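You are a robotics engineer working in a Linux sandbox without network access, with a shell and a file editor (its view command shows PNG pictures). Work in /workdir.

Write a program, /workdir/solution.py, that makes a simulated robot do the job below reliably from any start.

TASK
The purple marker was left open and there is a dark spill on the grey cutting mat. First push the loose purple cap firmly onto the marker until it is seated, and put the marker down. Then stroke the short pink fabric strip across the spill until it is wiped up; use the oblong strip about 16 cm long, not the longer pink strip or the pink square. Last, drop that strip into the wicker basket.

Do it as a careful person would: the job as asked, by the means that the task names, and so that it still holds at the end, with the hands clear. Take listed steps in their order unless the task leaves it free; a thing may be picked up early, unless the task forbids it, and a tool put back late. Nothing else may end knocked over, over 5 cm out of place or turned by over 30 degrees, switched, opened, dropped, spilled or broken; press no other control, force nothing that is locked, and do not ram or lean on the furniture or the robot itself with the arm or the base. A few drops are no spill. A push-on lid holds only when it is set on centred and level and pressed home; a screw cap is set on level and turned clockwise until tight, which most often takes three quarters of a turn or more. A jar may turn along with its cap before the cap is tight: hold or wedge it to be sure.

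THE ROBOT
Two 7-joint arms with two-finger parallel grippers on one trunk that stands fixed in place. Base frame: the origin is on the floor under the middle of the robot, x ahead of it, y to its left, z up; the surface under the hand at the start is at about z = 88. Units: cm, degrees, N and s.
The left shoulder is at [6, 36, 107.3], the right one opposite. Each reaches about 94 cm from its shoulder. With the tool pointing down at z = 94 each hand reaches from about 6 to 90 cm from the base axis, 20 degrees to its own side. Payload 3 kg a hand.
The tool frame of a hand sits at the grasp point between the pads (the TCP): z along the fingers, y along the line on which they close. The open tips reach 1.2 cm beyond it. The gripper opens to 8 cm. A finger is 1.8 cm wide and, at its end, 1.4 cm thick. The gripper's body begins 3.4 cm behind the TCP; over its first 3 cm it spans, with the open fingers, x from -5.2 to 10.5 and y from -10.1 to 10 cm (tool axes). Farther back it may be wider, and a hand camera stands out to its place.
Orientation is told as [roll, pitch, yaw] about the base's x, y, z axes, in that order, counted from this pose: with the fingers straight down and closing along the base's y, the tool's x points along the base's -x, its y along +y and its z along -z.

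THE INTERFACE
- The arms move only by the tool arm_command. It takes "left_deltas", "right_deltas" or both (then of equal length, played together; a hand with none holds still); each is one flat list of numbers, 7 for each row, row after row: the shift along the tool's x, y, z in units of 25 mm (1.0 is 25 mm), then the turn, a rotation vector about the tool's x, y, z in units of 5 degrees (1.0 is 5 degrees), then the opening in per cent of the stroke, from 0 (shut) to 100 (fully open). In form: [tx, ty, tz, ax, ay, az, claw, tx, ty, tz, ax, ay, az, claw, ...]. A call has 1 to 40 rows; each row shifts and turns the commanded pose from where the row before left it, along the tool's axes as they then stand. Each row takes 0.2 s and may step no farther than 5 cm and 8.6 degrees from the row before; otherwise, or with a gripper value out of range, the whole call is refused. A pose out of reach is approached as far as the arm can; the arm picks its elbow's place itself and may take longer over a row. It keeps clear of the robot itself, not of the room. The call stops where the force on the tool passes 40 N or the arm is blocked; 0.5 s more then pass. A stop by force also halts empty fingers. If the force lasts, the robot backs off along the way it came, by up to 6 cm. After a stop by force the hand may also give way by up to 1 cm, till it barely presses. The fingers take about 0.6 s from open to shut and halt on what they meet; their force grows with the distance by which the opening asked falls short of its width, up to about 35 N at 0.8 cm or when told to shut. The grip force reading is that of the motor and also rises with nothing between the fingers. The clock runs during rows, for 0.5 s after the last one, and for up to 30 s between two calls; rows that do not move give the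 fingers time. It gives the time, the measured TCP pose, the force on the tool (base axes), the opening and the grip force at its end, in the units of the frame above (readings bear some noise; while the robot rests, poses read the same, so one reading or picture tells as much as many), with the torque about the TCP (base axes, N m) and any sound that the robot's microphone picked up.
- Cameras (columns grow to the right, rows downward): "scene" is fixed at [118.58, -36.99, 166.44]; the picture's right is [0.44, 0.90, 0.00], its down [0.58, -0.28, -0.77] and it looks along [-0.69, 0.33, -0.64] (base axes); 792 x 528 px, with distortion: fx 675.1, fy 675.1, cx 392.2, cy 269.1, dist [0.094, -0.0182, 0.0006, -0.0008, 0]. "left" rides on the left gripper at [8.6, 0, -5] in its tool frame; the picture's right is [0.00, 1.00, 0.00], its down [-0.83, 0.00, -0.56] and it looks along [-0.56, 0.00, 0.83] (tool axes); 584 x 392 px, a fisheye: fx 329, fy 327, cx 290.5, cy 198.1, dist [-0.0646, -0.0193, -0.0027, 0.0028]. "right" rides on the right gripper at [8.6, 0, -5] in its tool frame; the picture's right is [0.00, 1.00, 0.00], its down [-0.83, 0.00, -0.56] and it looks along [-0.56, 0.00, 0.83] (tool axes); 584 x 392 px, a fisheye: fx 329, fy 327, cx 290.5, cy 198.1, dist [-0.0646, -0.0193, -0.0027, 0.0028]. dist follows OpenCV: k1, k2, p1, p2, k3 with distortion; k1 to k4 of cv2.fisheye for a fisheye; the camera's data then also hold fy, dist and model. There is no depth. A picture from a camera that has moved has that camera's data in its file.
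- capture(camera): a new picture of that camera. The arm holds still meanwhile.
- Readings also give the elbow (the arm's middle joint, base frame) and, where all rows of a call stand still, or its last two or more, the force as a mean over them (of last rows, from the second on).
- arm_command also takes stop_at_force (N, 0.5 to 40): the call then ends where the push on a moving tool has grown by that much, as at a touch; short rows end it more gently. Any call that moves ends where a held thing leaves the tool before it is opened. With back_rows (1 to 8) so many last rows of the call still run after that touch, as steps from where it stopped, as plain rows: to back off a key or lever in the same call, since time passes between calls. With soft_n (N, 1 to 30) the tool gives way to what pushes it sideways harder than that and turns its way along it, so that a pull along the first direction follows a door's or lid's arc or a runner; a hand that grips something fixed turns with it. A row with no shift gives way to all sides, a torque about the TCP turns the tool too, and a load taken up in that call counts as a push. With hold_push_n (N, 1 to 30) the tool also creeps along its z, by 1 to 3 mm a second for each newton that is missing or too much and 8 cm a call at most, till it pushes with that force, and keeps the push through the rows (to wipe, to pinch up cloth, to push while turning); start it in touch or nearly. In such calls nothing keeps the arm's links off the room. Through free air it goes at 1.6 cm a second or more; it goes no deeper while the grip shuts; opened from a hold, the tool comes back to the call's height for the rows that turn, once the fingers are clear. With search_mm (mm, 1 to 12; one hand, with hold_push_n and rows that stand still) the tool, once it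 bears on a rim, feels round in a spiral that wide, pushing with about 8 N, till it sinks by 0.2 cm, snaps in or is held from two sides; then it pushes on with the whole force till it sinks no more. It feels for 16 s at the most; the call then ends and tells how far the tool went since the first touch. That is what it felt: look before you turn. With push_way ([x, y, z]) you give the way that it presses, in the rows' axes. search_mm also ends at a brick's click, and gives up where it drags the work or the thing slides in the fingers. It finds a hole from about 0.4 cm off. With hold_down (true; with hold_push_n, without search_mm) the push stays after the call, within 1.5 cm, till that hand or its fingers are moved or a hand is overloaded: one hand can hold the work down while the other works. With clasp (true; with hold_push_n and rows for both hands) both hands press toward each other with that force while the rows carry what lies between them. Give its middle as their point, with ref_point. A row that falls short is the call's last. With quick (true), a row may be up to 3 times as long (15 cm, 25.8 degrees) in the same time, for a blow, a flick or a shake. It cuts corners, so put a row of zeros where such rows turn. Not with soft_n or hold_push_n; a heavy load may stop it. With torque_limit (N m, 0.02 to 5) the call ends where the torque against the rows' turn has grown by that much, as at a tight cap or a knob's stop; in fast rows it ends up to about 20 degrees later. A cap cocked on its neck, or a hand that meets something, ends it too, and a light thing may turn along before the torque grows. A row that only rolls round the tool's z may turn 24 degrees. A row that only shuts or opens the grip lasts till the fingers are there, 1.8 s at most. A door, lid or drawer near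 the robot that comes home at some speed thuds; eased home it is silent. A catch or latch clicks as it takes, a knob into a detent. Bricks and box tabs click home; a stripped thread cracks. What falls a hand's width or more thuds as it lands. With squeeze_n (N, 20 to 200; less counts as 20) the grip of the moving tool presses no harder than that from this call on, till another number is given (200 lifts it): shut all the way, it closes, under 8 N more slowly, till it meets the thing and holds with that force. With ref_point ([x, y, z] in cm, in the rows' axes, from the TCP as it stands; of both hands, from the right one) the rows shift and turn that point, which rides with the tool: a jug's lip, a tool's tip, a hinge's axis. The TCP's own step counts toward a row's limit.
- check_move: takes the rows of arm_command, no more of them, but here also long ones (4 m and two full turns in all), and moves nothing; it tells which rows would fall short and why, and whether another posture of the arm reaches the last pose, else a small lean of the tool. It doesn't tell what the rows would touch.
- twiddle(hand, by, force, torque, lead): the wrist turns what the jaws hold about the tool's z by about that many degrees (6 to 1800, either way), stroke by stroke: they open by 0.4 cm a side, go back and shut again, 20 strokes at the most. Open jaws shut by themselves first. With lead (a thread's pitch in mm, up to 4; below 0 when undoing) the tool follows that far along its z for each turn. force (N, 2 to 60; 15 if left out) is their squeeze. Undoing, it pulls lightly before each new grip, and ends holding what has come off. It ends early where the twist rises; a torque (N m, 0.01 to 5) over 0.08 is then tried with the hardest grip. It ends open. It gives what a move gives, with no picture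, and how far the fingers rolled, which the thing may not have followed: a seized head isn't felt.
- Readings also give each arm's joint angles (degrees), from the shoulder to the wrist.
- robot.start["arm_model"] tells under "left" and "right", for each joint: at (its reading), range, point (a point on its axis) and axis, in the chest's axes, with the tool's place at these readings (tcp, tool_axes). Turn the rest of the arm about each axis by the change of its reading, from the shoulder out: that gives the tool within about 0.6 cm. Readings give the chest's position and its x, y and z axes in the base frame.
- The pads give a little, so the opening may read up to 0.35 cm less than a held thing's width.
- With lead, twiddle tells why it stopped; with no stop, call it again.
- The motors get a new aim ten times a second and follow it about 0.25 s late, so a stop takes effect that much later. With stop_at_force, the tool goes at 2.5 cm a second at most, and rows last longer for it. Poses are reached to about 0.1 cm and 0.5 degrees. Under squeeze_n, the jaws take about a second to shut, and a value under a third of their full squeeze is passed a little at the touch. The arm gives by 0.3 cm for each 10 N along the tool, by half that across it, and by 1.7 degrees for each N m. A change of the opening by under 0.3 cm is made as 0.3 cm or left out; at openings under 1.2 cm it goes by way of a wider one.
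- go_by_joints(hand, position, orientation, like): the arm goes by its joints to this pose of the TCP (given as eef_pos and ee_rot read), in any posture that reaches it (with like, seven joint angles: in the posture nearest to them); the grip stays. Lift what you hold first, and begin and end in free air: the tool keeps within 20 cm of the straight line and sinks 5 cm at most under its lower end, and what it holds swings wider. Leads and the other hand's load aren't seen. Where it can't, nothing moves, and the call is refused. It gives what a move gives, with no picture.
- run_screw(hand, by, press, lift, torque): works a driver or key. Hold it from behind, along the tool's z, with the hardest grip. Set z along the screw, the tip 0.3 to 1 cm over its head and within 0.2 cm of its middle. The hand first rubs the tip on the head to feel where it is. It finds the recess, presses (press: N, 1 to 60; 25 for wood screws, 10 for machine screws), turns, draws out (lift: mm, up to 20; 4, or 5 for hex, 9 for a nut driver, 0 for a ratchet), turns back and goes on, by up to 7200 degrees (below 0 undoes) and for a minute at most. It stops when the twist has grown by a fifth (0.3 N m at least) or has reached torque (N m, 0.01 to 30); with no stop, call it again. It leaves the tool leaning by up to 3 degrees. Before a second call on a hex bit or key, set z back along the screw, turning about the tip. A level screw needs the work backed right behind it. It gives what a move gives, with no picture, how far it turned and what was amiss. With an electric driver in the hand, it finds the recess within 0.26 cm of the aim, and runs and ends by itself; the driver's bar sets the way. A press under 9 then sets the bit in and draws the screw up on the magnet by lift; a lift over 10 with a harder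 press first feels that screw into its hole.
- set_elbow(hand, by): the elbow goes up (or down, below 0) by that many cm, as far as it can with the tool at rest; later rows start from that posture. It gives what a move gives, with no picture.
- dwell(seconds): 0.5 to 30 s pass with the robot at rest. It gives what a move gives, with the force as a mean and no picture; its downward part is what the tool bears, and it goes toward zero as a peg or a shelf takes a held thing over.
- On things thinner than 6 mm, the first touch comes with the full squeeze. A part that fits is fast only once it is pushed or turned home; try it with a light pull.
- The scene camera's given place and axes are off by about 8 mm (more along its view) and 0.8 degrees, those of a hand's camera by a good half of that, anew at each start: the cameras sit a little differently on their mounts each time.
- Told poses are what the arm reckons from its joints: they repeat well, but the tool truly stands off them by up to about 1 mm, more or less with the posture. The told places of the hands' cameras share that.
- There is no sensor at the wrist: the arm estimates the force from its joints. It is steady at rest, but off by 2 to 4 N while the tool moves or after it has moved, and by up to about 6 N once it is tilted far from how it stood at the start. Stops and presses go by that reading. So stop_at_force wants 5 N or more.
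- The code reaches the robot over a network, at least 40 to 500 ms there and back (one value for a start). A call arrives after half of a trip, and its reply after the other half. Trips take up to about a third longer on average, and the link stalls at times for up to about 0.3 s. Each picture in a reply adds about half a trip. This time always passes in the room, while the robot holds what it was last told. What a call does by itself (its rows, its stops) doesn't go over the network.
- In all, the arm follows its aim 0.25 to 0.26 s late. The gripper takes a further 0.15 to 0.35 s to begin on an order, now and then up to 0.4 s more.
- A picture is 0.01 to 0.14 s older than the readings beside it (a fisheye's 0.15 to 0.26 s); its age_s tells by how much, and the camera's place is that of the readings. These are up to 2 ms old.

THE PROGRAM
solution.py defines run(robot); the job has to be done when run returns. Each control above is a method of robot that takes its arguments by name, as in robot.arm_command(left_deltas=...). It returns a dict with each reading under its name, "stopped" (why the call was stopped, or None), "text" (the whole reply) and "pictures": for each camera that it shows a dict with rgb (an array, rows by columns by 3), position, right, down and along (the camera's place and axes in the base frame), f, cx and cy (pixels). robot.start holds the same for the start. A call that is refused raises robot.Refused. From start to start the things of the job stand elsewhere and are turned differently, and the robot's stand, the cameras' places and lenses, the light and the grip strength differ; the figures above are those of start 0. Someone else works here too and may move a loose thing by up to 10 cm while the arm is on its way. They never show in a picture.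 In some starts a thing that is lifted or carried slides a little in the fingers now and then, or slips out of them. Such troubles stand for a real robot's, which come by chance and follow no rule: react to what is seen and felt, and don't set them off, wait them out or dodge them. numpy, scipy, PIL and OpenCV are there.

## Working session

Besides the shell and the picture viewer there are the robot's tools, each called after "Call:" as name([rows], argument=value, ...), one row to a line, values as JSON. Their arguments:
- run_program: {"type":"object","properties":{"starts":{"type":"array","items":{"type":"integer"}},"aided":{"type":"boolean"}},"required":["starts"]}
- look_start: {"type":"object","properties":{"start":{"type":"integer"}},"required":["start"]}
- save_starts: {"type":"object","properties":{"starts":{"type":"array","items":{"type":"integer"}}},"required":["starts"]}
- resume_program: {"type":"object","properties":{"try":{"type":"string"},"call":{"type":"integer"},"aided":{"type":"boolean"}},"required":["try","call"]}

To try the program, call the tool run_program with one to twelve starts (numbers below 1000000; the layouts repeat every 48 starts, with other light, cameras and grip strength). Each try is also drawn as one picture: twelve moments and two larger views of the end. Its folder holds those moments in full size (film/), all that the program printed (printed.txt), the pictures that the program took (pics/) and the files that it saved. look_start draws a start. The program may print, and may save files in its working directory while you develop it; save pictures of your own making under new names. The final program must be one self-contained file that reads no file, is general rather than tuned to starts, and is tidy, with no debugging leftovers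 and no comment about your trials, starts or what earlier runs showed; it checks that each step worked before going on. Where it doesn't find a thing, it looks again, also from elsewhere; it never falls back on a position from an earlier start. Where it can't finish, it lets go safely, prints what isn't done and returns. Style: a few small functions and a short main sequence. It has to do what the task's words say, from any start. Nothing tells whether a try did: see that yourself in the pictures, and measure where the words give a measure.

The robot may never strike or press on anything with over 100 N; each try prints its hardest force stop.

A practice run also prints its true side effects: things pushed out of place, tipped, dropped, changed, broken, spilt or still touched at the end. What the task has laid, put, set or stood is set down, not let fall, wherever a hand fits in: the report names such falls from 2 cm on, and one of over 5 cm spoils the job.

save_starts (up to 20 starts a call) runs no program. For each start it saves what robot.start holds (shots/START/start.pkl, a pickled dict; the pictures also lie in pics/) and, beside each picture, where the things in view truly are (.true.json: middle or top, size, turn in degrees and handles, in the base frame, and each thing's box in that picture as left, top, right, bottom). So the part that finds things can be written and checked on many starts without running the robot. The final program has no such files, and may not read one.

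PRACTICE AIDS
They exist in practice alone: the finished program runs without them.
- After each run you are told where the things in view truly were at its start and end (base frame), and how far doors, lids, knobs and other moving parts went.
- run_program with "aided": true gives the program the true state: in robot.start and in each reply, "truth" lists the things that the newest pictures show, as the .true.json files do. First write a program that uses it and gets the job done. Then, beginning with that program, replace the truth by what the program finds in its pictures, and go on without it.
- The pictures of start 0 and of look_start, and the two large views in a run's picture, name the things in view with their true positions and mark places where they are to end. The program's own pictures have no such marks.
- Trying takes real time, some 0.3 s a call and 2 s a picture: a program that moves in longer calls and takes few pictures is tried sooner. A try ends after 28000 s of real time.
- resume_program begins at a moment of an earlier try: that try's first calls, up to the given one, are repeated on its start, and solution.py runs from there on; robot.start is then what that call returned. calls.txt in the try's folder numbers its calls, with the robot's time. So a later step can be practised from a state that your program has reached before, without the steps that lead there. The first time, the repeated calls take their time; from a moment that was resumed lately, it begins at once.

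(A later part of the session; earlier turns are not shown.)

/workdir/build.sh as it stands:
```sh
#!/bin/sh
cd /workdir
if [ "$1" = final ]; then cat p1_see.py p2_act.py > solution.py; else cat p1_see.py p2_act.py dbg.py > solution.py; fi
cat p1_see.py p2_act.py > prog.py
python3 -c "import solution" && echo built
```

Call:
run_program(starts=[6564], aided=true)

```text
start 6564: the program ran to its end; ended at 193 s after 98 calls; force stops 0; side effects: none; picture: runs/037_start6564/film.png
truly, at the start (base frame, cm): purple fabric marker middle [45.1, 10.3, 88.5], turned -96.0 degrees; short pink fabric strip middle [82.4, 9.4, 88.3], its own corners [[80.7, 17.8, 88.3], [77.8, 2.1, 88.3], [84.0, 1.0, 88.3], [87.0, 16.7, 88.3]], 100% lying open; wicker basket middle [45.3, -13.0, 93.5], turned 80.0 degrees; thread tension dial middle [71.3, -35.1, 112.3], turned to 90.0 degrees (shut 0.0, open 180.0); green dotted scrap middle [44.3, -17.9, 88.8], its own corners [[47.7, -20.6, 88.9], [45.8, -13.9, 88.9], [41.0, -15.1, 88.8], [42.9, -21.9, 88.8]], 100% lying open; start and stop key middle [71.9, -34.5, 105.5], slid to -0.0 (shut 0.0, open 0.3); red dotted scrap middle [45.1, -7.8, 88.8], its own corners [[44.4, -12.1, 88.8], [49.3, -7.1, 88.9], [45.8, -3.5, 88.8], [40.9, -8.5, 88.8]], 100% lying open; backstitch key middle [71.7, -36.9, 105.5], slid to -0.0 (shut 0.0, open 0.3); blue star square middle [57.3, -15.1, 88.0], its own corners [[51.7, -9.2, 88.0], [51.5, -20.6, 88.0], [62.8, -20.9, 88.0], [63.0, -9.5, 88.0]], 100% lying open; purple marker cap middle [41.8, 20.7, 89.8], turned -96.0 degrees; pink flower square middle [55.3, -29.0, 88.0], its own corners [[51.1, -22.1, 88.0], [48.5, -33.2, 88.0], [59.6, -35.8, 88.0], [62.1, -24.7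, 88.0]], 100% lying open
truly, at the end (base frame, cm): purple fabric marker middle [43.5, 15.2, 88.6], turned -96.0 degrees; short pink fabric strip middle [43.4, -12.7, 89.5], its own corners [[39.6, -8.6, 88.9], [39.6, -13.0, 88.8], [43.5, -13.9, 88.8], [43.0, -11.4, 88.8]], 41% lying open; wicker basket middle [45.3, -13.0, 93.5], turned 80.0 degrees; red dotted scrap middle [45.1, -7.8, 88.8], its own corners [[44.4, -12.1, 88.8], [49.3, -7.1, 88.9], [45.8, -3.5, 88.8], [40.9, -8.5, 88.8]], 100% lying open; green dotted scrap middle [44.3, -17.9, 88.8], its own corners [[47.7, -20.7, 88.9], [45.8, -13.9, 88.9], [41.0, -15.1, 88.8], [42.9, -21.9, 88.8]], 100% lying open; blue star square middle [57.3, -15.1, 88.0], its own corners [[51.7, -9.2, 88.0], [51.5, -20.6, 88.0], [62.8, -20.9, 88.0], [63.0, -9.5, 88.0]], 100% lying open; thread tension dial middle [71.3, -35.1, 112.3], turned to 90.0 degrees (shut 0.0, open 180.0); pink flower square middle [55.3, -29.0, 88.0], its own corners [[51.1, -22.1, 88.0], [48.5, -33.2, 88.0], [59.6, -35.8, 88.0], [62.1, -24.7, 88.0]], 100% lying open; bobbin middle [69.1, -21.8, 88.6], turned -96.0 degrees; bobbin cover middle [69.4, -35.9, 95.5], slid to 0.0 (shut 0.0, open 3.4); purple marker cap middle [49.1, 14.6, 88.6], turned 89.0 degrees; bobbin middle [71.3, -36.1, 94.7], turned -96.0 degrees; bobbin middle [73.1, -23.4, 88.6], turned -96.0 degrees
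truly, parts that move: thread tension dial turns from 0 (shut) to 180 (open) degrees: 90 at the start, 90 to 90 on the way, 90 at the end; start and stop key slides from 0 (shut) to 3 (open) mm: -0 at the start, -0 to -0 on the way, -0 at the end; backstitch key slides from 0 (shut) to 3 (open) mm: -0 at the start, -0 to -0 on the way, -0 at the end; sewing speed slider slides from 0 (shut) to 44 (open) mm: 0 at the start, 0 to 0 on the way, 0 at the end; stitch length dial turns from 0 (shut) to 180 (open) degrees: 60 at the start, 60 to 60 on the way, 60 at the end; bobbin winder shaft turns from 0 (shut) to 360 (open) degrees: 0 at the start, 0 to 0 on the way, 0 at the end; bobbin winder lever slides from 0 (shut) to 12 (open) mm: 0 at the start, 0 to 0 on the way, 0 at the end; feed dog switch slides from 0 (shut) to 20 (open) mm: 0 at the start, 0 to 0 on the way, 0 at the end
[24 t46] Trying to cap the marker and put it down: it lay where the hand could not take it.
[98 t192] Done.
```

```bash
cd /workdir && ./build.sh final && cp solution.py final_v3.py && awk 'length>120{print FILENAME": "FNR}' solution.py; grep -n -i "truth\|open(\|dbg\|aided" solution.py; python3 -m pyflakes solution.py 2>/dev/null; wc -l solution.py
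```

```text
built
875 solution.py
```

Call:
run_program(starts=[7001,7110,7219,7328,7437,7546,7655,7764,7873,7982,8091,8200])

```text
start 7001: the program ran to its end; ended at 243 s after 131 calls; force stops 0; side effects: none; picture: runs/038_start7001/film.png
truly, at the start (base frame, cm): purple fabric marker middle [45.2, 5.5, 88.5], turned -96.0 degrees; short pink fabric strip middle [82.4, 4.6, 88.3], its own corners [[80.8, 13.0, 88.3], [77.8, -2.7, 88.3], [84.0, -3.9, 88.3], [87.0, 11.9, 88.3]], 100% lying open; wicker basket middle [40.5, -47.9, 93.5], turned 129.0 degrees; thread tension dial middle [71.3, -39.9, 112.3], turned to 90.0 degrees (shut 0.0, open 180.0); thread take-up lever middle [72.1, -43.7, 114.1], slid to 0.0 (shut -0.1, open 4.0); start and stop key middle [72.0, -39.3, 105.5], slid to -0.0 (shut 0.0, open 0.3); backstitch key middle [71.7, -41.7, 105.5], slid to -0.0 (shut 0.0, open 0.3); purple marker cap middle [41.8, 15.9, 89.8], turned -96.0 degrees; sewing speed slider middle [69.6, -56.2, 112.6], slid to 0.0 (shut 0.0, open 4.4); needle bar middle [75.9, -41.4, 102.9], slid to 0.0 (shut 0.0, open 3.0); bobbin cover middle [69.4, -40.7, 95.5], slid to 0.0 (shut 0.0, open 3.4); presser bar middle [77.6, -41.5, 102.3], slid to 0.8 (shut 0.0, open 0.8); pink flower square middle [55.4, -33.8, 88.0], its own corners [[51.1, -26.9, 88.0], [48.5, -38.0, 88.0], [59.6, -40.6, 88.0], [62.1, -29.5, 88.0]], 100% lying open; blue star square middle [57.3, -19.9, 88.0], its own corners [[51.7, -14.0, 88.0], [51.5, -25.4, 88.0], [62.9, -25.7, 88.0], [63.1, -14.3, 88.0]], 100% lying open; bobbin middle [71.4, -40.9, 94.7], turned -96.0 degrees; presser foot middle [77.1, -41.5, 97.3], slid to -0.0 (shut 0.0, open 0.4)
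truly, at the end (base frame, cm): purple fabric marker middle [43.1, 5.4, 88.6], turned 113.0 degrees; short pink fabric strip middle [42.5, -46.3, 89.2], its own corners [[39.0, -41.4, 89.6], [40.3, -48.9, 88.8], [45.4, -51.7, 88.9], [45.1, -40.2, 88.8]], 65% lying open; wicker basket middle [40.5, -47.9, 93.5], turned 129.0 degrees; green dotted scrap middle [43.5, -51.9, 88.8], its own corners [[47.8, -51.2, 88.8], [41.5, -48.1, 88.8], [39.2, -52.6, 88.8], [45.5, -55.7, 88.8]], 100% lying open; red dotted scrap middle [36.5, -44.6, 88.8], its own corners [[39.3, -48.0, 88.8], [38.8, -41.0, 88.8], [33.8, -41.2, 88.8], [34.3, -48.2, 88.8]], 100% lying open; backstitch key middle [71.7, -41.7, 105.5], slid to -0.0 (shut 0.0, open 0.3); start and stop key middle [72.0, -39.3, 105.5], slid to -0.0 (shut 0.0, open 0.3); bobbin winder shaft middle [73.2, -68.2, 117.4], turned to 0.0 degrees (shut 0.0, open 360.0); feed dog switch middle [66.8, -51.0, 92.8], slid to 0.0 (shut 0.0, open 2.0); thread spool middle [77.3, -61.1, 119.8], turned -96.0 degrees; pink flower square middle [55.4, -33.8, 88.0], its own corners [[51.1, -26.9, 88.0], [48.5, -38.0, 88.0], [59.6, -40.6, 88.0], [62.1, -29.5, 88.0]], 100% lying open; bobbin cover middle [69.4, -40.7, 95.5], slid to 0.0 (shut 0.0, open 3.4); bobbin winder lever middle [72.9, -71.1, 118.0], slid to 0.0 (shut 0.0, open 1.2); needle bar middle [75.9, -41.4, 102.9], slid to 0.0 (shut 0.0, open 3.0); sewing machine middle [75.7, -54.9, 105.7], turned -96.0 degrees; bobbin middle [71.4, -40.9, 94.7], turned -96.0 degrees
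truly, parts that move: thread tension dial turns from 0 (shut) to 180 (open) degrees: 90 at the start, 90 to 90 on the way, 90 at the end; thread take-up lever slides from -1 (shut) to 40 (open) mm: 0 at the start, 0 to 0 on the way, 0 at the end; start and stop key slides from 0 (shut) to 3 (open) mm: -0 at the start, -0 to -0 on the way, -0 at the end; backstitch key slides from 0 (shut) to 3 (open) mm: -0 at the start, -0 to -0 on the way, -0 at the end; sewing speed slider slides from 0 (shut) to 44 (open) mm: 0 at the start, 0 to 0 on the way, 0 at the end; needle bar slides from 0 (shut) to 30 (open) mm: 0 at the start, 0 to 0 on the way, 0 at the end; bobbin cover slides from 0 (shut) to 34 (open) mm: 0 at the start, 0 to 0 on the way, 0 at the end; presser bar slides from 0 (shut) to 8 (open) mm: 8 at the start, 8 to 8 on the way, 8 at the end
Trying to cap the marker and put it down: a held thing slipped out of the fingers.
Trying to cap the marker and put it down: a held thing slipped out of the fingers.
Trying to cap the marker and put it down: a held thing slipped out of the fingers.
Done.

start 7110: the program ran to its end; ended at 161 s after 82 calls; force stops 0; side effects: none; picture: runs/038_start7110/film.png
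truly, at the start (base frame, cm): purple fabric marker middle [43.0, 13.3, 88.5], turned -84.0 degrees; short pink fabric strip middle [79.6, 20.0, 88.3], its own corners [[76.3, 27.8, 88.3], [76.6, 11.9, 88.3], [82.9, 12.0, 88.3], [82.7, 28.1, 88.3]], 100% lying open; wicker basket middle [43.3, -28.2, 93.5], turned 177.0 degrees; thread tension dial middle [77.8, -25.8, 112.3], turned to 90.0 degrees (shut 0.0, open 180.0); thread take-up lever middle [79.3, -29.4, 114.1], slid to 0.0 (shut -0.1, open 4.0); start and stop key middle [78.3, -25.2, 105.5], slid to -0.0 (shut 0.0, open 0.3); backstitch key middle [78.5, -27.6, 105.5], slid to -0.0 (shut 0.0, open 0.3); purple marker cap middle [37.6, 22.8, 89.8], turned -84.0 degrees; blue star square middle [60.0, -9.1, 88.0], its own corners [[53.3, -4.5, 88.0], [55.4, -15.7, 88.0], [66.6, -13.7, 88.0], [64.5, -2.5, 88.0]], 100% lying open; pink flower square middle [60.9, -23.1, 88.0], its own corners [[55.3, -17.2, 88.0], [55.1, -28.6, 88.0], [66.4, -28.9, 88.0], [66.7, -17.6, 88.0]], 100% lying open
truly, at the end (base frame, cm): purple fabric marker middle [40.7, 13.3, 88.6], turned -85.0 degrees; short pink fabric strip middle [43.6, -28.8, 89.6], its own corners [[40.8, -24.6, 88.8], [39.8, -28.7, 89.0], [41.9, -30.6, 88.9], [47.1, -25.3, 88.9]], 42% lying open; wicker basket middle [43.3, -28.2, 93.5], turned 177.0 degrees; green dotted scrap middle [48.3, -28.6, 88.9], its own corners [[50.6, -25.0, 88.9], [44.1, -27.6, 88.9], [45.9, -32.3, 88.9], [52.4, -29.6, 88.9]], 100% lying open; red dotted scrap middle [38.1, -29.0, 88.8], its own corners [[42.5, -29.2, 88.8], [37.0, -24.9, 88.8], [33.8, -28.8, 88.8], [39.3, -33.1, 88.8]], 100% lying open; thread tension dial middle [77.8, -25.8, 112.3], turned to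 90.0 degrees (shut 0.0, open 180.0); thread take-up lever middle [79.3, -29.4, 114.1], slid to 0.0 (shut -0.1, open 4.0); pink flower square middle [60.9, -23.1, 88.0], its own corners [[55.3, -17.2, 88.0], [55.1, -28.6, 88.0], [66.4, -28.9, 88.0], [66.7, -17.6, 88.0]], 100% lying open; start and stop key middle [78.3, -25.2, 105.5], slid to -0.0 (shut 0.0, open 0.3); backstitch key middle [78.5, -27.6, 105.5], slid to -0.0 (shut 0.0, open 0.3); sewing speed slider middle [79.4, -42.1, 112.6], slid to 0.0 (shut 0.0, open 4.4); bobbin cover middle [76.0, -27.0, 95.5], slid to 0.0 (shut 0.0, open 3.4); blue star square middle [60.0, -9.1, 88.0], its own corners [[53.3, -4.5, 88.0], [55.4, -15.7, 88.0], [66.6, -13.7, 88.0], [64.5, -2.5, 88.0]], 100% lying open; needle bar middle [82.6, -26.4, 102.9], slid to 0.0 (shut 0.0, open 3.0); bobbin middle [78.0, -26.8, 94.7], turned -84.0 degrees; blue and cream quilt unit middle [70.5, 63.9, 88.3], its own corners [[56.4, 68.1, 88.3], [57.7, 57.2, 88.3], [84.1, 59.9, 88.3], [82.9, 70.7, 88.3]], 100% lying open
truly, parts that move: thread tension dial turns from 0 (shut) to 180 (open) degrees: 90 at the start, 90 to 90 on the way, 90 at the end; thread take-up lever slides from -1 (shut) to 40 (open) mm: 0 at the start, 0 to 0 on the way, 0 at the end; start and stop key slides from 0 (shut) to 3 (open) mm: -0 at the start, -0 to -0 on the way, -0 at the end; backstitch key slides from 0 (shut) to 3 (open) mm: -0 at the start, -0 to -0 on the way, -0 at the end; sewing speed slider slides from 0 (shut) to 44 (open) mm: 0 at the start, 0 to 0 on the way, 0 at the end; stitch length dial turns from 0 (shut) to 180 (open) degrees: 60 at the start, 60 to 60 on the way, 60 at the end; bobbin winder shaft turns from 0 (shut) to 360 (open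) degrees: 0 at the start, 0 to 0 on the way, 0 at the end; bobbin winder lever slides from 0 (shut) to 12 (open) mm: 0 at the start, 0 to 0 on the way, 0 at the end
Done.

start 7219: the program ran to its end; ended at 161 s after 85 calls; force stops 0; side effects: none; picture: runs/038_start7219/film.png
truly, at the start (base frame, cm): purple fabric marker middle [39.4, 9.7, 88.5], turned -86.0 degrees; short pink fabric strip middle [76.2, 15.0, 88.3], its own corners [[73.2, 23.0, 88.3], [72.9, 7.0, 88.3], [79.2, 7.0, 88.3], [79.5, 23.1, 88.3]], 100% lying open; wicker basket middle [41.2, -37.4, 93.5], turned -109.0 degrees; thread tension dial middle [72.8, -30.7, 112.3], turned to 90.0 degrees (shut 0.0, open 180.0); thread take-up lever middle [74.2, -34.3, 114.1], slid to 0.0 (shut -0.1, open 4.0); start and stop key middle [73.3, -30.0, 105.5], slid to -0.0 (shut 0.0, open 0.3); backstitch key middle [73.5, -32.4, 105.5], slid to -0.0 (shut 0.0, open 0.3); sewing speed slider middle [73.9, -47.0, 112.6], slid to 0.0 (shut 0.0, open 4.4); presser bar middle [79.3, -31.2, 102.3], slid to 0.8 (shut 0.0, open 0.8); bobbin cover middle [71.0, -31.8, 95.5], slid to 0.0 (shut 0.0, open 3.4); thread spool middle [82.3, -50.6, 119.8], turned -86.0 degrees; bobbin middle [73.0, -31.6, 94.7], turned -86.0 degrees; presser foot middle [78.7, -31.3, 97.3], slid to -0.0 (shut 0.0, open 0.4); bobbin middle [68.4, -17.9, 88.6], turned -86.0 degrees; pink flower square middle [56.0, -27.3, 88.0], its own corners [[50.6, -21.2, 88.0], [50.0, -32.6, 88.0], [61.3, -33.4, 88.0], [62.0, -22.0, 88.0]], 100% lying open; blue star square middle [55.6, -13.3, 88.0], its own corners [[49.1, -8.5, 88.0], [50.8, -19.7, 88.0], [62.1, -18.1, 88.0], [60.3, -6.9, 88.0]], 100% lying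 open
truly, at the end (base frame, cm): purple fabric marker middle [37.2, 9.5, 88.6], turned -86.0 degrees; short pink fabric strip middle [41.0, -34.8, 89.4], its own corners [[36.8, -32.9, 89.6], [37.4, -37.0, 88.8], [42.0, -40.5, 88.9], [40.2, -28.8, 89.0]], 60% lying open; wicker basket middle [41.2, -37.4, 93.5], turned -109.0 degrees; green dotted scrap middle [42.9, -32.6, 88.9], its own corners [[40.0, -29.4, 88.8], [40.8, -36.4, 88.9], [45.8, -35.9, 88.9], [45.0, -28.9, 88.9]], 100% lying open; red dotted scrap middle [40.5, -42.6, 88.9], its own corners [[41.9, -38.4, 88.8], [36.2, -42.6, 88.8], [39.1, -46.7, 88.8], [44.8, -42.5, 88.9]], 100% lying open; backstitch key middle [73.5, -32.4, 105.5], slid to -0.0 (shut 0.0, open 0.3); start and stop key middle [73.3, -30.0, 105.5], slid to -0.0 (shut 0.0, open 0.3); pink flower square middle [56.0, -27.3, 88.0], its own corners [[50.6, -21.2, 88.0], [50.0, -32.6, 88.0], [61.3, -33.4, 88.0], [62.0, -22.0, 88.0]], 100% lying open; bobbin cover middle [71.0, -31.8, 95.5], slid to 0.0 (shut 0.0, open 3.4); feed dog switch middle [70.2, -42.4, 92.8], slid to 0.0 (shut 0.0, open 2.0); needle bar middle [77.6, -31.4, 102.9], slid to 0.0 (shut 0.0, open 3.0); blue and cream quilt unit middle [68.6, 59.3, 88.3], its own corners [[54.7, 63.9, 88.3], [55.6, 53.0, 88.3], [82.1, 54.8, 88.3], [81.3, 65.6, 88.3]], 100% lying open; bobbin middle [73.0, -31.6, 94.7], turned -86.0 degrees; clear quilting ruler middle [65.5, 65.7, 88.5], turned -86.0 degrees; stitch length dial middle [72.8, -59.1, 103.0], turned to 60.0 degrees (shut 0.0, open 180.0); thread spool middle [82.3, -50.6, 119.8], turned -86.0 degrees
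truly, parts that move: thread tension dial turns from 0 (shut) to 180 (open) degrees: 90 at the start, 90 to 90 on the way, 90 at the end; thread take-up lever slides from -1 (shut) to 40 (open) mm: 0 at the start, 0 to 0 on the way, 0 at the end; start and stop key slides from 0 (shut) to 3 (open) mm: -0 at the start, -0 to -0 on the way, -0 at the end; backstitch key slides from 0 (shut) to 3 (open) mm: -0 at the start, -0 to -0 on the way, -0 at the end; sewing speed slider slides from 0 (shut) to 44 (open) mm: 0 at the start, 0 to 0 on the way, 0 at the end; presser bar slides from 0 (shut) to 8 (open) mm: 8 at the start, 8 to 8 on the way, 8 at the end; bobbin cover slides from 0 (shut) to 34 (open) mm: 0 at the start, 0 to 0 on the way, 0 at the end; presser foot slides from 0 (shut) to 4 (open) mm: -0 at the start, -0 to -0 on the way, -0 at the end
Done.

start 7328: the program ran to its end; ended at 182 s after 86 calls; force stops 0; side effects: none; picture: runs/038_start7328/film.png
truly, at the start (base frame, cm): purple fabric marker middle [43.0, 5.4, 88.5], turned -89.0 degrees; short pink fabric strip middle [80.1, 8.9, 88.3], its own corners [[77.5, 17.0, 88.3], [76.4, 1.1, 88.3], [82.7, 0.7, 88.3], [83.8, 16.7, 88.3]], 100% lying open; wicker basket middle [35.3, -20.5, 93.5], turned -112.0 degrees; green dotted scrap middle [37.2, -15.9, 88.8], its own corners [[34.6, -12.5, 88.8], [34.9, -19.5, 88.8], [39.9, -19.3, 88.8], [39.5, -12.3, 88.8]], 100% lying open; blue star square middle [58.0, -18.4, 88.0], its own corners [[51.8, -13.2, 88.0], [52.9, -24.5, 88.0], [64.3, -23.5, 88.0], [63.1, -12.2, 88.0]], 100% lying open; red dotted scrap middle [34.3, -25.6, 88.8], its own corners [[36.0, -21.5, 88.8], [30.1, -25.3, 88.8], [32.7, -29.6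, 88.8], [38.6, -25.8, 88.8]], 100% lying open; start and stop key middle [74.9, -36.0, 105.5], slid to -0.0 (shut 0.0, open 0.3); purple marker cap middle [38.5, 15.4, 89.8], turned -89.0 degrees; backstitch key middle [74.9, -38.4, 105.5], slid to -0.0 (shut 0.0, open 0.3); pink flower square middle [57.7, -32.4, 88.0], its own corners [[52.7, -26.0, 88.0], [51.5, -37.4, 88.0], [62.7, -38.7, 88.0], [64.0, -27.4, 88.0]], 100% lying open; blue and cream quilt unit middle [74.8, 53.5, 88.3], its own corners [[61.2, 58.8, 88.3], [61.5, 47.8, 88.3], [88.0, 48.3, 88.3], [87.8, 59.1, 88.3]], 100% lying open; bobbin middle [70.6, -23.7, 88.6], turned -89.0 degrees
truly, at the end (base frame, cm): purple fabric marker middle [40.4, 7.3, 88.6], turned -89.0 degrees; short pink fabric strip middle [35.5, -21.5, 89.6], its own corners [[32.7, -19.0, 89.9], [31.1, -20.0, 88.8], [36.8, -20.9, 88.8], [37.7, -19.1, 88.9]], 42% lying open; wicker basket middle [35.3, -20.5, 93.5], turned -112.0 degrees; green dotted scrap middle [37.2, -15.9, 88.8], its own corners [[34.6, -12.5, 88.8], [34.9, -19.5, 88.8], [39.9, -19.3, 88.8], [39.5, -12.3, 88.8]], 100% lying open; red dotted scrap middle [34.4, -25.6, 88.8], its own corners [[36.0, -21.5, 88.8], [30.1, -25.4, 88.8], [32.7, -29.6, 88.8], [38.6, -25.8, 88.8]], 100% lying open; blue star square middle [58.0, -18.4, 88.0], its own corners [[51.8, -13.2, 88.0], [52.9, -24.5, 88.0], [64.3, -23.5, 88.0], [63.1, -12.2, 88.0]], 100% lying open; pink flower square middle [57.7, -32.4, 88.0], its own corners [[52.7, -26.0, 88.0], [51.5, -37.4, 88.0], [62.7, -38.7, 88.0], [64.0, -27.4, 88.0]], 100% lying open; clear quilting ruler middle [72.0, 60.0, 88.5], turned -89.0 degrees; purple marker cap middle [46.1, 7.4, 88.6], turned -164.0 degrees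; blue and cream quilt unit middle [74.8, 53.5, 88.3], its own corners [[61.2, 58.8, 88.3], [61.5, 47.8, 88.3], [88.0, 48.3, 88.3], [87.8, 59.1, 88.3]], 100% lying open
truly, parts that move: start and stop key slides from 0 (shut) to 3 (open) mm: -0 at the start, -0 to -0 on the way, -0 at the end; backstitch key slides from 0 (shut) to 3 (open) mm: -0 at the start, -0 to -0 on the way, -0 at the end; sewing speed slider slides from 0 (shut) to 44 (open) mm: 0 at the start, 0 to 0 on the way, 0 at the end; stitch length dial turns from 0 (shut) to 180 (open) degrees: 60 at the start, 60 to 60 on the way, 60 at the end; bobbin winder shaft turns from 0 (shut) to 360 (open) degrees: 0 at the start, 0 to 0 on the way, 0 at the end; feed dog switch slides from 0 (shut) to 20 (open) mm: 0 at the start, 0 to 0 on the way, 0 at the end; bobbin winder lever slides from 0 (shut) to 12 (open) mm: 0 at the start, 0 to 0 on the way, 0 at the end; bobbin cover slides from 0 (shut) to 34 (open) mm: 0 at the start, 0 to 0 on the way, 0 at the end
Done.

start 7437: the program ran to its end; ended at 184 s after 86 calls; force stops 0; side effects: none; picture: runs/038_start7437/film.png
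truly, at the start (base frame, cm): purple fabric marker middle [38.0, 11.1, 88.5], turned -92.0 degrees; short pink fabric strip middle [75.2, 12.6, 88.3], its own corners [[73.0, 20.9, 88.3], [71.1, 5.0, 88.3], [77.4, 4.3, 88.3], [79.4, 20.2, 88.3]], 100% lying open; wicker basket middle [31.0, -31.3, 93.5], turned -1.0 degrees; thread tension dial middle [67.0, -32.5, 112.3], turned to 90.0 degrees (shut 0.0, open 180.0); thread take-up lever middle [68.0, -36.2, 114.1], slid to 0.0 (shut -0.1, open 4.0); start and stop key middle [67.6, -31.9, 105.5], slid to -0.0 (shut 0.0, open 0.3); backstitch key middle [67.5, -34.3, 105.5], slid to -0.0 (shut 0.0, open 0.3); needle bar middle [71.7, -33.7, 102.9], slid to 0.0 (shut 0.0, open 3.0); presser bar middle [73.4, -33.7, 102.3], slid to 0.8 (shut 0.0, open 0.8); sewing speed slider middle [66.4, -48.9, 112.6], slid to 0.0 (shut 0.0, open 4.4); bobbin cover middle [65.1, -33.4, 95.5], slid to 0.0 (shut 0.0, open 3.4); blue star square middle [51.7, -13.4, 88.0], its own corners [[45.8, -7.9, 88.0], [46.3, -19.3, 88.0], [57.7, -18.9, 88.0], [57.1, -7.5, 88.0]], 100% lying open; bobbin middle [67.1, -33.5, 94.7], turned -92.0 degrees; presser foot middle [72.9, -33.7, 97.3], slid to -0.0 (shut 0.0, open 0.4); pink flower square middle [50.7, -27.4, 88.0], its own corners [[46.0, -20.8, 88.0], [44.2, -32.0, 88.0], [55.4, -34.0, 88.0], [57.2, -22.7, 88.0]], 100% lying open; bobbin middle [64.0, -19.4, 88.6], turned -92.0 degrees
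truly, at the end (base frame, cm): purple fabric marker middle [36.0, 11.4, 88.6], turned -92.0 degrees; short pink fabric strip middle [31.6, -31.0, 89.7], its own corners [[28.0, -28.5, 89.2], [28.3, -30.0, 88.9], [33.8, -32.4, 88.8], [31.7, -28.2, 88.8]], 31% lying open; wicker basket middle [31.0, -31.3, 93.5], turned -1.0 degrees; red dotted scrap middle [36.1, -30.3, 88.8], its own corners [[31.7, -30.3, 88.8], [37.4, -34.4, 88.8], [40.4, -30.4, 88.8], [34.7, -26.3, 88.8]], 100% lying open; green dotted scrap middle [26.0, -31.1, 88.8], its own corners [[23.8, -34.9, 88.8], [30.2, -32.0, 88.8], [28.2, -27.4, 88.8], [21.8, -30.3, 88.8]], 100% lying open; thread tension dial middle [67.0, -32.5, 112.3], turned to 90.0 degrees (shut 0.0, open 180.0); thread take-up lever middle [68.0, -36.2, 114.1], slid to 0.0 (shut -0.1, open 4.0); pink flower square middle [50.7, -27.4, 88.0], its own corners [[46.0, -20.8, 88.0], [44.2, -32.0, 88.0], [55.4, -34.0, 88.0], [57.2, -22.7, 88.0]], 100% lying open; start and stop key middle [67.6, -31.9, 105.5], slid to -0.0 (shut 0.0, open 0.3); backstitch key middle [67.5, -34.3, 105.5], slid to -0.0 (shut 0.0, open 0.3); sewing speed slider middle [66.4, -48.9, 112.6], slid to 0.0 (shut 0.0, open 4.4); blue star square middle [51.7, -13.4, 88.0], its own corners [[45.8, -7.9, 88.0], [46.3, -19.3, 88.0], [57.7, -18.9, 88.0], [57.1, -7.5, 88.0]], 100% lying open; bobbin cover middle [65.1, -33.4, 95.5], slid to 0.0 (shut 0.0, open 3.4); blue and cream quilt unit middle [72.3, 57.4, 88.3], its own corners [[59.0, 63.5, 88.3], [58.7, 52.5, 88.3], [85.2, 51.5, 88.3], [85.6, 62.4, 88.3]], 100% lying open; clear quilting ruler middle [69.8, 64.1, 88.5], turned -92.0 degrees; needle bar middle [71.7, -33.7, 102.9], slid to 0.0 (shut 0.0, open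 3.0)
truly, parts that move: thread tension dial turns from 0 (shut) to 180 (open) degrees: 90 at the start, 90 to 90 on the way, 90 at the end; thread take-up lever slides from -1 (shut) to 40 (open) mm: 0 at the start, 0 to 0 on the way, 0 at the end; start and stop key slides from 0 (shut) to 3 (open) mm: -0 at the start, -0 to -0 on the way, -0 at the end; backstitch key slides from 0 (shut) to 3 (open) mm: -0 at the start, -0 to -0 on the way, -0 at the end; needle bar slides from 0 (shut) to 30 (open) mm: 0 at the start, 0 to 0 on the way, 0 at the end; presser bar slides from 0 (shut) to 8 (open) mm: 8 at the start, 8 to 8 on the way, 8 at the end; sewing speed slider slides from 0 (shut) to 44 (open) mm: 0 at the start, 0 to 0 on the way, 0 at the end; bobbin cover slides from 0 (shut) to 34 (open) mm: 0 at the start, 0 to 0 on the way, 0 at the end
Done.

start 7546: the program ran to its end; ended at 223 s after 114 calls; force stops 0; side effects: none; picture: runs/038_start7546/film.png
truly, at the start (base frame, cm): purple fabric marker middle [43.2, 6.2, 88.5], turned -92.0 degrees; short pink fabric strip middle [80.4, 8.0, 88.3], its own corners [[78.1, 16.2, 88.3], [76.3, 0.4, 88.3], [82.6, -0.3, 88.3], [84.4, 15.7, 88.3]], 100% lying open; wicker basket middle [40.3, -15.3, 93.5], turned -19.0 degrees; thread tension dial middle [72.6, -37.2, 112.3], turned to 90.0 degrees (shut 0.0, open 180.0); red dotted scrap middle [45.4, -16.0, 88.9], its own corners [[41.3, -14.6, 88.8], [45.4, -20.3, 88.9], [49.5, -17.5, 88.9], [45.4, -11.8, 88.9]], 100% lying open; thread take-up lever middle [73.6, -40.9, 114.1], slid to 0.0 (shut -0.1, open 4.0); start and stop key middle [73.2, -36.6, 105.5], slid to -0.0 (shut 0.0, open 0.3); blue star square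 middle [57.1, -18.3, 88.0], its own corners [[51.1, -12.8, 88.0], [51.8, -24.2, 88.0], [63.1, -23.7, 88.0], [62.5, -12.3, 88.0]], 100% lying open; backstitch key middle [73.1, -39.0, 105.5], slid to -0.0 (shut 0.0, open 0.3); green dotted scrap middle [35.6, -13.6, 88.8], its own corners [[32.3, -16.5, 88.8], [39.3, -15.7, 88.8], [38.9, -10.8, 88.8], [31.9, -11.5, 88.8]], 100% lying open; purple marker cap middle [39.1, 16.3, 89.8], turned -92.0 degrees; pink flower square middle [56.2, -32.2, 88.0], its own corners [[51.5, -25.7, 88.0], [49.7, -36.9, 88.0], [61.0, -38.8, 88.0], [62.7, -27.5, 88.0]], 100% lying open; bobbin middle [69.4, -24.1, 88.6], turned -92.0 degrees; needle bar middle [77.3, -38.4, 102.9], slid to 0.0 (shut 0.0, open 3.0); bobbin cover middle [70.7, -38.1, 95.5], slid to 0.0 (shut 0.0, open 3.4); presser bar middle [79.0, -38.3, 102.3], slid to 0.8 (shut 0.0, open 0.8)
truly, at the end (base frame, cm): purple fabric marker middle [41.1, 9.4, 88.6], turned -92.0 degrees; short pink fabric strip middle [39.6, -13.5, 89.5], its own corners [[36.1, -9.8, 90.2], [36.5, -14.4, 88.9], [41.9, -17.0, 88.8], [39.3, -8.4, 88.8]], 44% lying open; wicker basket middle [40.3, -15.3, 93.5], turned -19.0 degrees; green dotted scrap middle [35.6, -13.6, 88.8], its own corners [[32.3, -16.4, 88.8], [39.3, -15.8, 88.8], [38.9, -10.8, 88.8], [31.9, -11.5, 88.8]], 100% lying open; red dotted scrap middle [45.4, -16.0, 88.9], its own corners [[41.3, -14.6, 88.8], [45.4, -20.3, 88.9], [49.5, -17.5, 88.9], [45.4, -11.8, 88.9]], 100% lying open; blue star square middle [57.1, -18.3, 88.0], its own corners [[51.1, -12.8, 88.0], [51.8, -24.2, 88.0], [63.1, -23.7, 88.0], [62.5, -12.3, 88.0]], 100% lying open; pink flower square middle [56.2, -32.2, 88.0], its own corners [[51.5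, -25.7, 88.0], [49.7, -36.9, 88.0], [61.0, -38.8, 88.0], [62.7, -27.5, 88.0]], 100% lying open; purple marker cap middle [46.7, 9.2, 88.6], turned 90.0 degrees; bobbin middle [69.4, -24.1, 88.6], turned -92.0 degrees; clear quilting ruler middle [74.5, 59.5, 88.5], turned -92.0 degrees
truly, parts that move: thread tension dial turns from 0 (shut) to 180 (open) degrees: 90 at the start, 90 to 90 on the way, 90 at the end; thread take-up lever slides from -1 (shut) to 40 (open) mm: 0 at the start, 0 to 0 on the way, 0 at the end; start and stop key slides from 0 (shut) to 3 (open) mm: -0 at the start, -0 to -0 on the way, -0 at the end; backstitch key slides from 0 (shut) to 3 (open) mm: -0 at the start, -0 to -0 on the way, -0 at the end; needle bar slides from 0 (shut) to 30 (open) mm: 0 at the start, 0 to 0 on the way, 0 at the end; bobbin cover slides from 0 (shut) to 34 (open) mm: 0 at the start, 0 to 0 on the way, 0 at the end; presser bar slides from 0 (shut) to 8 (open) mm: 8 at the start, 8 to 8 on the way, 8 at the end; sewing speed slider slides from 0 (shut) to 44 (open) mm: 0 at the start, 0 to 0 on the way, 0 at the end
Trying to cap the marker and put it down: a held thing slipped out of the fingers.
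Trying to cap the marker and put it down: it lay where the hand could not take it.
Done.

start 7655: the program ran to its end; ended at 179 s after 84 calls; force stops 0; side effects: none; picture: runs/038_start7655/film.png
truly, at the start (base frame, cm): purple fabric marker middle [41.1, 10.1, 88.5], turned -89.0 degrees; short pink fabric strip middle [78.2, 13.6, 88.3], its own corners [[75.5, 21.7, 88.3], [74.5, 5.8, 88.3], [80.8, 5.4, 88.3], [81.9, 21.4, 88.3]], 100% lying open; wicker basket middle [38.4, -18.1, 93.5], turned -59.0 degrees; thread tension dial middle [72.4, -31.9, 112.3], turned to 90.0 degrees (shut 0.0, open 180.0); thread take-up lever middle [73.6, -35.6, 114.1], slid to 0.0 (shut -0.1, open 4.0); start and stop key middle [73.0, -31.3, 105.5], slid to -0.0 (shut 0.0, open 0.3); backstitch key middle [73.0, -33.7, 105.5], slid to -0.0 (shut 0.0, open 0.3); blue star square middle [56.1, -13.7, 88.0], its own corners [[49.9, -8.5, 88.0], [51.0, -19.8, 88.0], [62.3, -18.8, 88.0], [61.2, -7.5, 88.0]], 100% lying open; purple marker cap middle [36.5, 20.1, 89.8], turned -89.0 degrees; red dotted scrap middle [38.9, -23.3, 88.8], its own corners [[42.3, -20.8, 88.9], [35.4, -20.9, 88.8], [35.5, -25.9, 88.8], [42.4, -25.7, 89.0]], 100% lying open; needle bar middle [77.1, -32.9, 102.9], slid to 0.0 (shut 0.0, open 3.0); green dotted scrap middle [34.0, -11.8, 88.8], its own corners [[31.4, -8.4, 88.9], [31.7, -15.4, 88.8], [36.7, -15.2, 88.8], [36.3, -8.3, 88.8]], 100% lying open; pink flower square middle [55.8, -27.7, 88.0], its own corners [[50.7, -21.4, 88.0], [49.5, -32.7, 88.0], [60.8, -34.0, 88.0], [61.9, -22.6, 88.0]], 100% lying open; bobbin cover middle [70.5, -32.9, 95.5], slid to 0.0 (shut 0.0, open 3.4); presser bar middle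 [78.8, -32.8, 102.3], slid to 0.8 (shut 0.0, open 0.8); bobbin middle [68.6, -19.0, 88.6], turned -89.0 degrees
truly, at the end (base frame, cm): purple fabric marker middle [38.9, 11.0, 88.6], turned -89.0 degrees; short pink fabric strip middle [38.9, -19.7, 89.7], its own corners [[34.6, -18.1, 89.6], [35.2, -18.8, 89.2], [40.3, -21.1, 88.9], [40.1, -15.4, 89.0]], 36% lying open; wicker basket middle [38.4, -18.1, 93.5], turned -59.0 degrees; red dotted scrap middle [38.9, -23.3, 88.8], its own corners [[42.3, -20.8, 88.9], [35.4, -21.0, 88.9], [35.5, -25.9, 88.8], [42.4, -25.7, 89.0]], 100% lying open; green dotted scrap middle [34.0, -11.8, 88.8], its own corners [[31.4, -8.4, 88.9], [31.7, -15.4, 88.8], [36.7, -15.2, 88.8], [36.3, -8.3, 88.8]], 100% lying open; blue star square middle [56.1, -13.7, 88.0], its own corners [[49.9, -8.5, 88.0], [51.0, -19.8, 88.0], [62.3, -18.8, 88.0], [61.2, -7.5, 88.0]], 100% lying open; pink flower square middle [55.8, -27.7, 88.0], its own corners [[50.7, -21.4, 88.0], [49.5, -32.7, 88.0], [60.8, -34.0, 88.0], [61.9, -22.6, 88.0]], 100% lying open; start and stop key middle [73.0, -31.3, 105.5], slid to -0.0 (shut 0.0, open 0.3); backstitch key middle [73.0, -33.7, 105.5], slid to -0.0 (shut 0.0, open 0.3); bobbin cover middle [70.5, -32.9, 95.5], slid to 0.0 (shut 0.0, open 3.4); blue and cream quilt unit middle [72.9, 58.2, 88.3], its own corners [[59.2, 63.5, 88.3], [59.5, 52.5, 88.3], [86.1, 53.0, 88.3], [85.9, 63.8, 88.3]], 100% lying open; clear quilting ruler middle [70.1, 64.7, 88.5], turned -89.0 degrees; purple marker cap middle [44.6, 11.1, 88.6], turned -109.0 degrees; bobbin middle [68.6, -19.0, 88.6], turned -89.0 degrees; needle bar middle [77.1, -32.9, 102.9], slid to 0.0 (shut 0.0, open 3.0)
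truly, parts that move: thread tension dial turns from 0 (shut) to 180 (open) degrees: 90 at the start, 90 to 90 on the way, 90 at the end; thread take-up lever slides from -1 (shut) to 40 (open) mm: 0 at the start, 0 to 0 on the way, 0 at the end; start and stop key slides from 0 (shut) to 3 (open) mm: -0 at the start, -0 to -0 on the way, -0 at the end; backstitch key slides from 0 (shut) to 3 (open) mm: -0 at the start, -0 to -0 on the way, -0 at the end; needle bar slides from 0 (shut) to 30 (open) mm: 0 at the start, 0 to 0 on the way, 0 at the end; bobbin cover slides from 0 (shut) to 34 (open) mm: 0 at the start, 0 to 0 on the way, 0 at the end; presser bar slides from 0 (shut) to 8 (open) mm: 8 at the start, 8 to 8 on the way, 8 at the end; sewing speed slider slides from 0 (shut) to 44 (open) mm: 0 at the start, 0 to 0 on the way, 0 at the end
Done.

start 7764: the program ran to its end; ended at 185 s after 95 calls; force stops 0; side effects: none; picture: runs/038_start7764/film.png
truly, at the start (base frame, cm): purple fabric marker middle [45.1, 10.3, 88.5], turned -96.0 degrees; short pink fabric strip middle [82.4, 9.4, 88.3], its own corners [[80.7, 17.8, 88.3], [77.8, 2.1, 88.3], [84.0, 1.0, 88.3], [87.0, 16.8, 88.3]], 100% lying open; wicker basket middle [45.3, -13.0, 93.5], turned 80.0 degrees; red dotted scrap middle [45.1, -7.8, 88.8], its own corners [[44.4, -12.1, 88.8], [49.3, -7.1, 88.9], [45.8, -3.5, 88.8], [40.9, -8.5, 88.8]], 100% lying open; green dotted scrap middle [44.3, -17.9, 88.8], its own corners [[47.7, -20.6, 88.9], [45.8, -13.9, 88.9], [41.0, -15.1, 88.8], [42.9, -21.9, 88.8]], 100% lying open; blue star square middle [57.3, -15.1, 88.0], its own corners [[51.7, -9.2, 88.0], [51.5, -20.6, 88.0], [62.8, -20.9, 88.0], [63.0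, -9.5, 88.0]], 100% lying open; purple marker cap middle [41.8, 20.7, 89.8], turned -96.0 degrees; thread tension dial middle [71.3, -35.1, 112.3], turned to 90.0 degrees (shut 0.0, open 180.0); start and stop key middle [71.9, -34.5, 105.5], slid to -0.0 (shut 0.0, open 0.3); thread take-up lever middle [72.1, -38.9, 114.1], slid to 0.0 (shut -0.1, open 4.0); pink flower square middle [55.3, -29.0, 88.0], its own corners [[51.1, -22.1, 88.0], [48.5, -33.2, 88.0], [59.6, -35.8, 88.0], [62.1, -24.7, 88.0]], 100% lying open; backstitch key middle [71.7, -36.9, 105.5], slid to -0.0 (shut 0.0, open 0.3); bobbin middle [69.1, -21.8, 88.6], turned -96.0 degrees; bobbin cover middle [69.4, -35.9, 95.5], slid to 0.0 (shut 0.0, open 3.4); needle bar middle [75.9, -36.6, 102.9], slid to 0.0 (shut 0.0, open 3.0); bobbin middle [73.1, -23.4, 88.6], turned -96.0 degrees
truly, at the end (base frame, cm): purple fabric marker middle [43.3, 15.2, 88.6], turned -96.0 degrees; short pink fabric strip middle [43.7, -14.4, 89.6], its own corners [[38.8, -13.0, 89.0], [40.6, -15.7, 88.8], [41.9, -15.9, 89.7], [43.8, -9.3, 89.2]], 44% lying open; wicker basket middle [45.3, -13.0, 93.5], turned 80.0 degrees; green dotted scrap middle [44.3, -17.9, 88.9], its own corners [[47.7, -20.6, 88.9], [45.7, -13.9, 88.9], [40.9, -15.2, 88.8], [42.9, -21.9, 88.8]], 100% lying open; red dotted scrap middle [45.1, -7.8, 88.8], its own corners [[44.4, -12.0, 88.8], [49.3, -7.1, 88.9], [45.8, -3.5, 88.8], [40.9, -8.5, 88.8]], 100% lying open; thread tension dial middle [71.3, -35.1, 112.3], turned to 90.0 degrees (shut 0.0, open 180.0); blue star square middle [57.3, -15.1, 88.0], its own corners [[51.7, -9.2, 88.0], [51.5, -20.6, 88.0], [62.8, -20.9, 88.0], [63.0, -9.5, 88.0]], 100% lying open; pink flower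 square middle [55.3, -29.0, 88.0], its own corners [[51.1, -22.1, 88.0], [48.5, -33.2, 88.0], [59.6, -35.8, 88.0], [62.1, -24.7, 88.0]], 100% lying open; bobbin middle [69.1, -21.8, 88.6], turned -96.0 degrees; bobbin cover middle [69.4, -35.9, 95.5], slid to 0.0 (shut 0.0, open 3.4); purple marker cap middle [48.9, 14.6, 88.6], turned 88.0 degrees; bobbin middle [73.1, -23.4, 88.6], turned -96.0 degrees
truly, parts that move: thread tension dial turns from 0 (shut) to 180 (open) degrees: 90 at the start, 90 to 90 on the way, 90 at the end; start and stop key slides from 0 (shut) to 3 (open) mm: -0 at the start, -0 to -0 on the way, -0 at the end; thread take-up lever slides from -1 (shut) to 40 (open) mm: 0 at the start, 0 to 0 on the way, 0 at the end; backstitch key slides from 0 (shut) to 3 (open) mm: -0 at the start, -0 to -0 on the way, -0 at the end; bobbin cover slides from 0 (shut) to 34 (open) mm: 0 at the start, 0 to 0 on the way, 0 at the end; needle bar slides from 0 (shut) to 30 (open) mm: 0 at the start, 0 to 0 on the way, 0 at the end; sewing speed slider slides from 0 (shut) to 44 (open) mm: 0 at the start, 0 to 0 on the way, 0 at the end; stitch length dial turns from 0 (shut) to 180 (open) degrees: 60 at the start, 60 to 60 on the way, 60 at the end
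Trying to cap the marker and put it down: it lay where the hand could not take it.
Done.

start 7873: the program ran to its end; ended at 190 s after 95 calls; force stops 0; side effects: none; picture: runs/038_start7873/film.png
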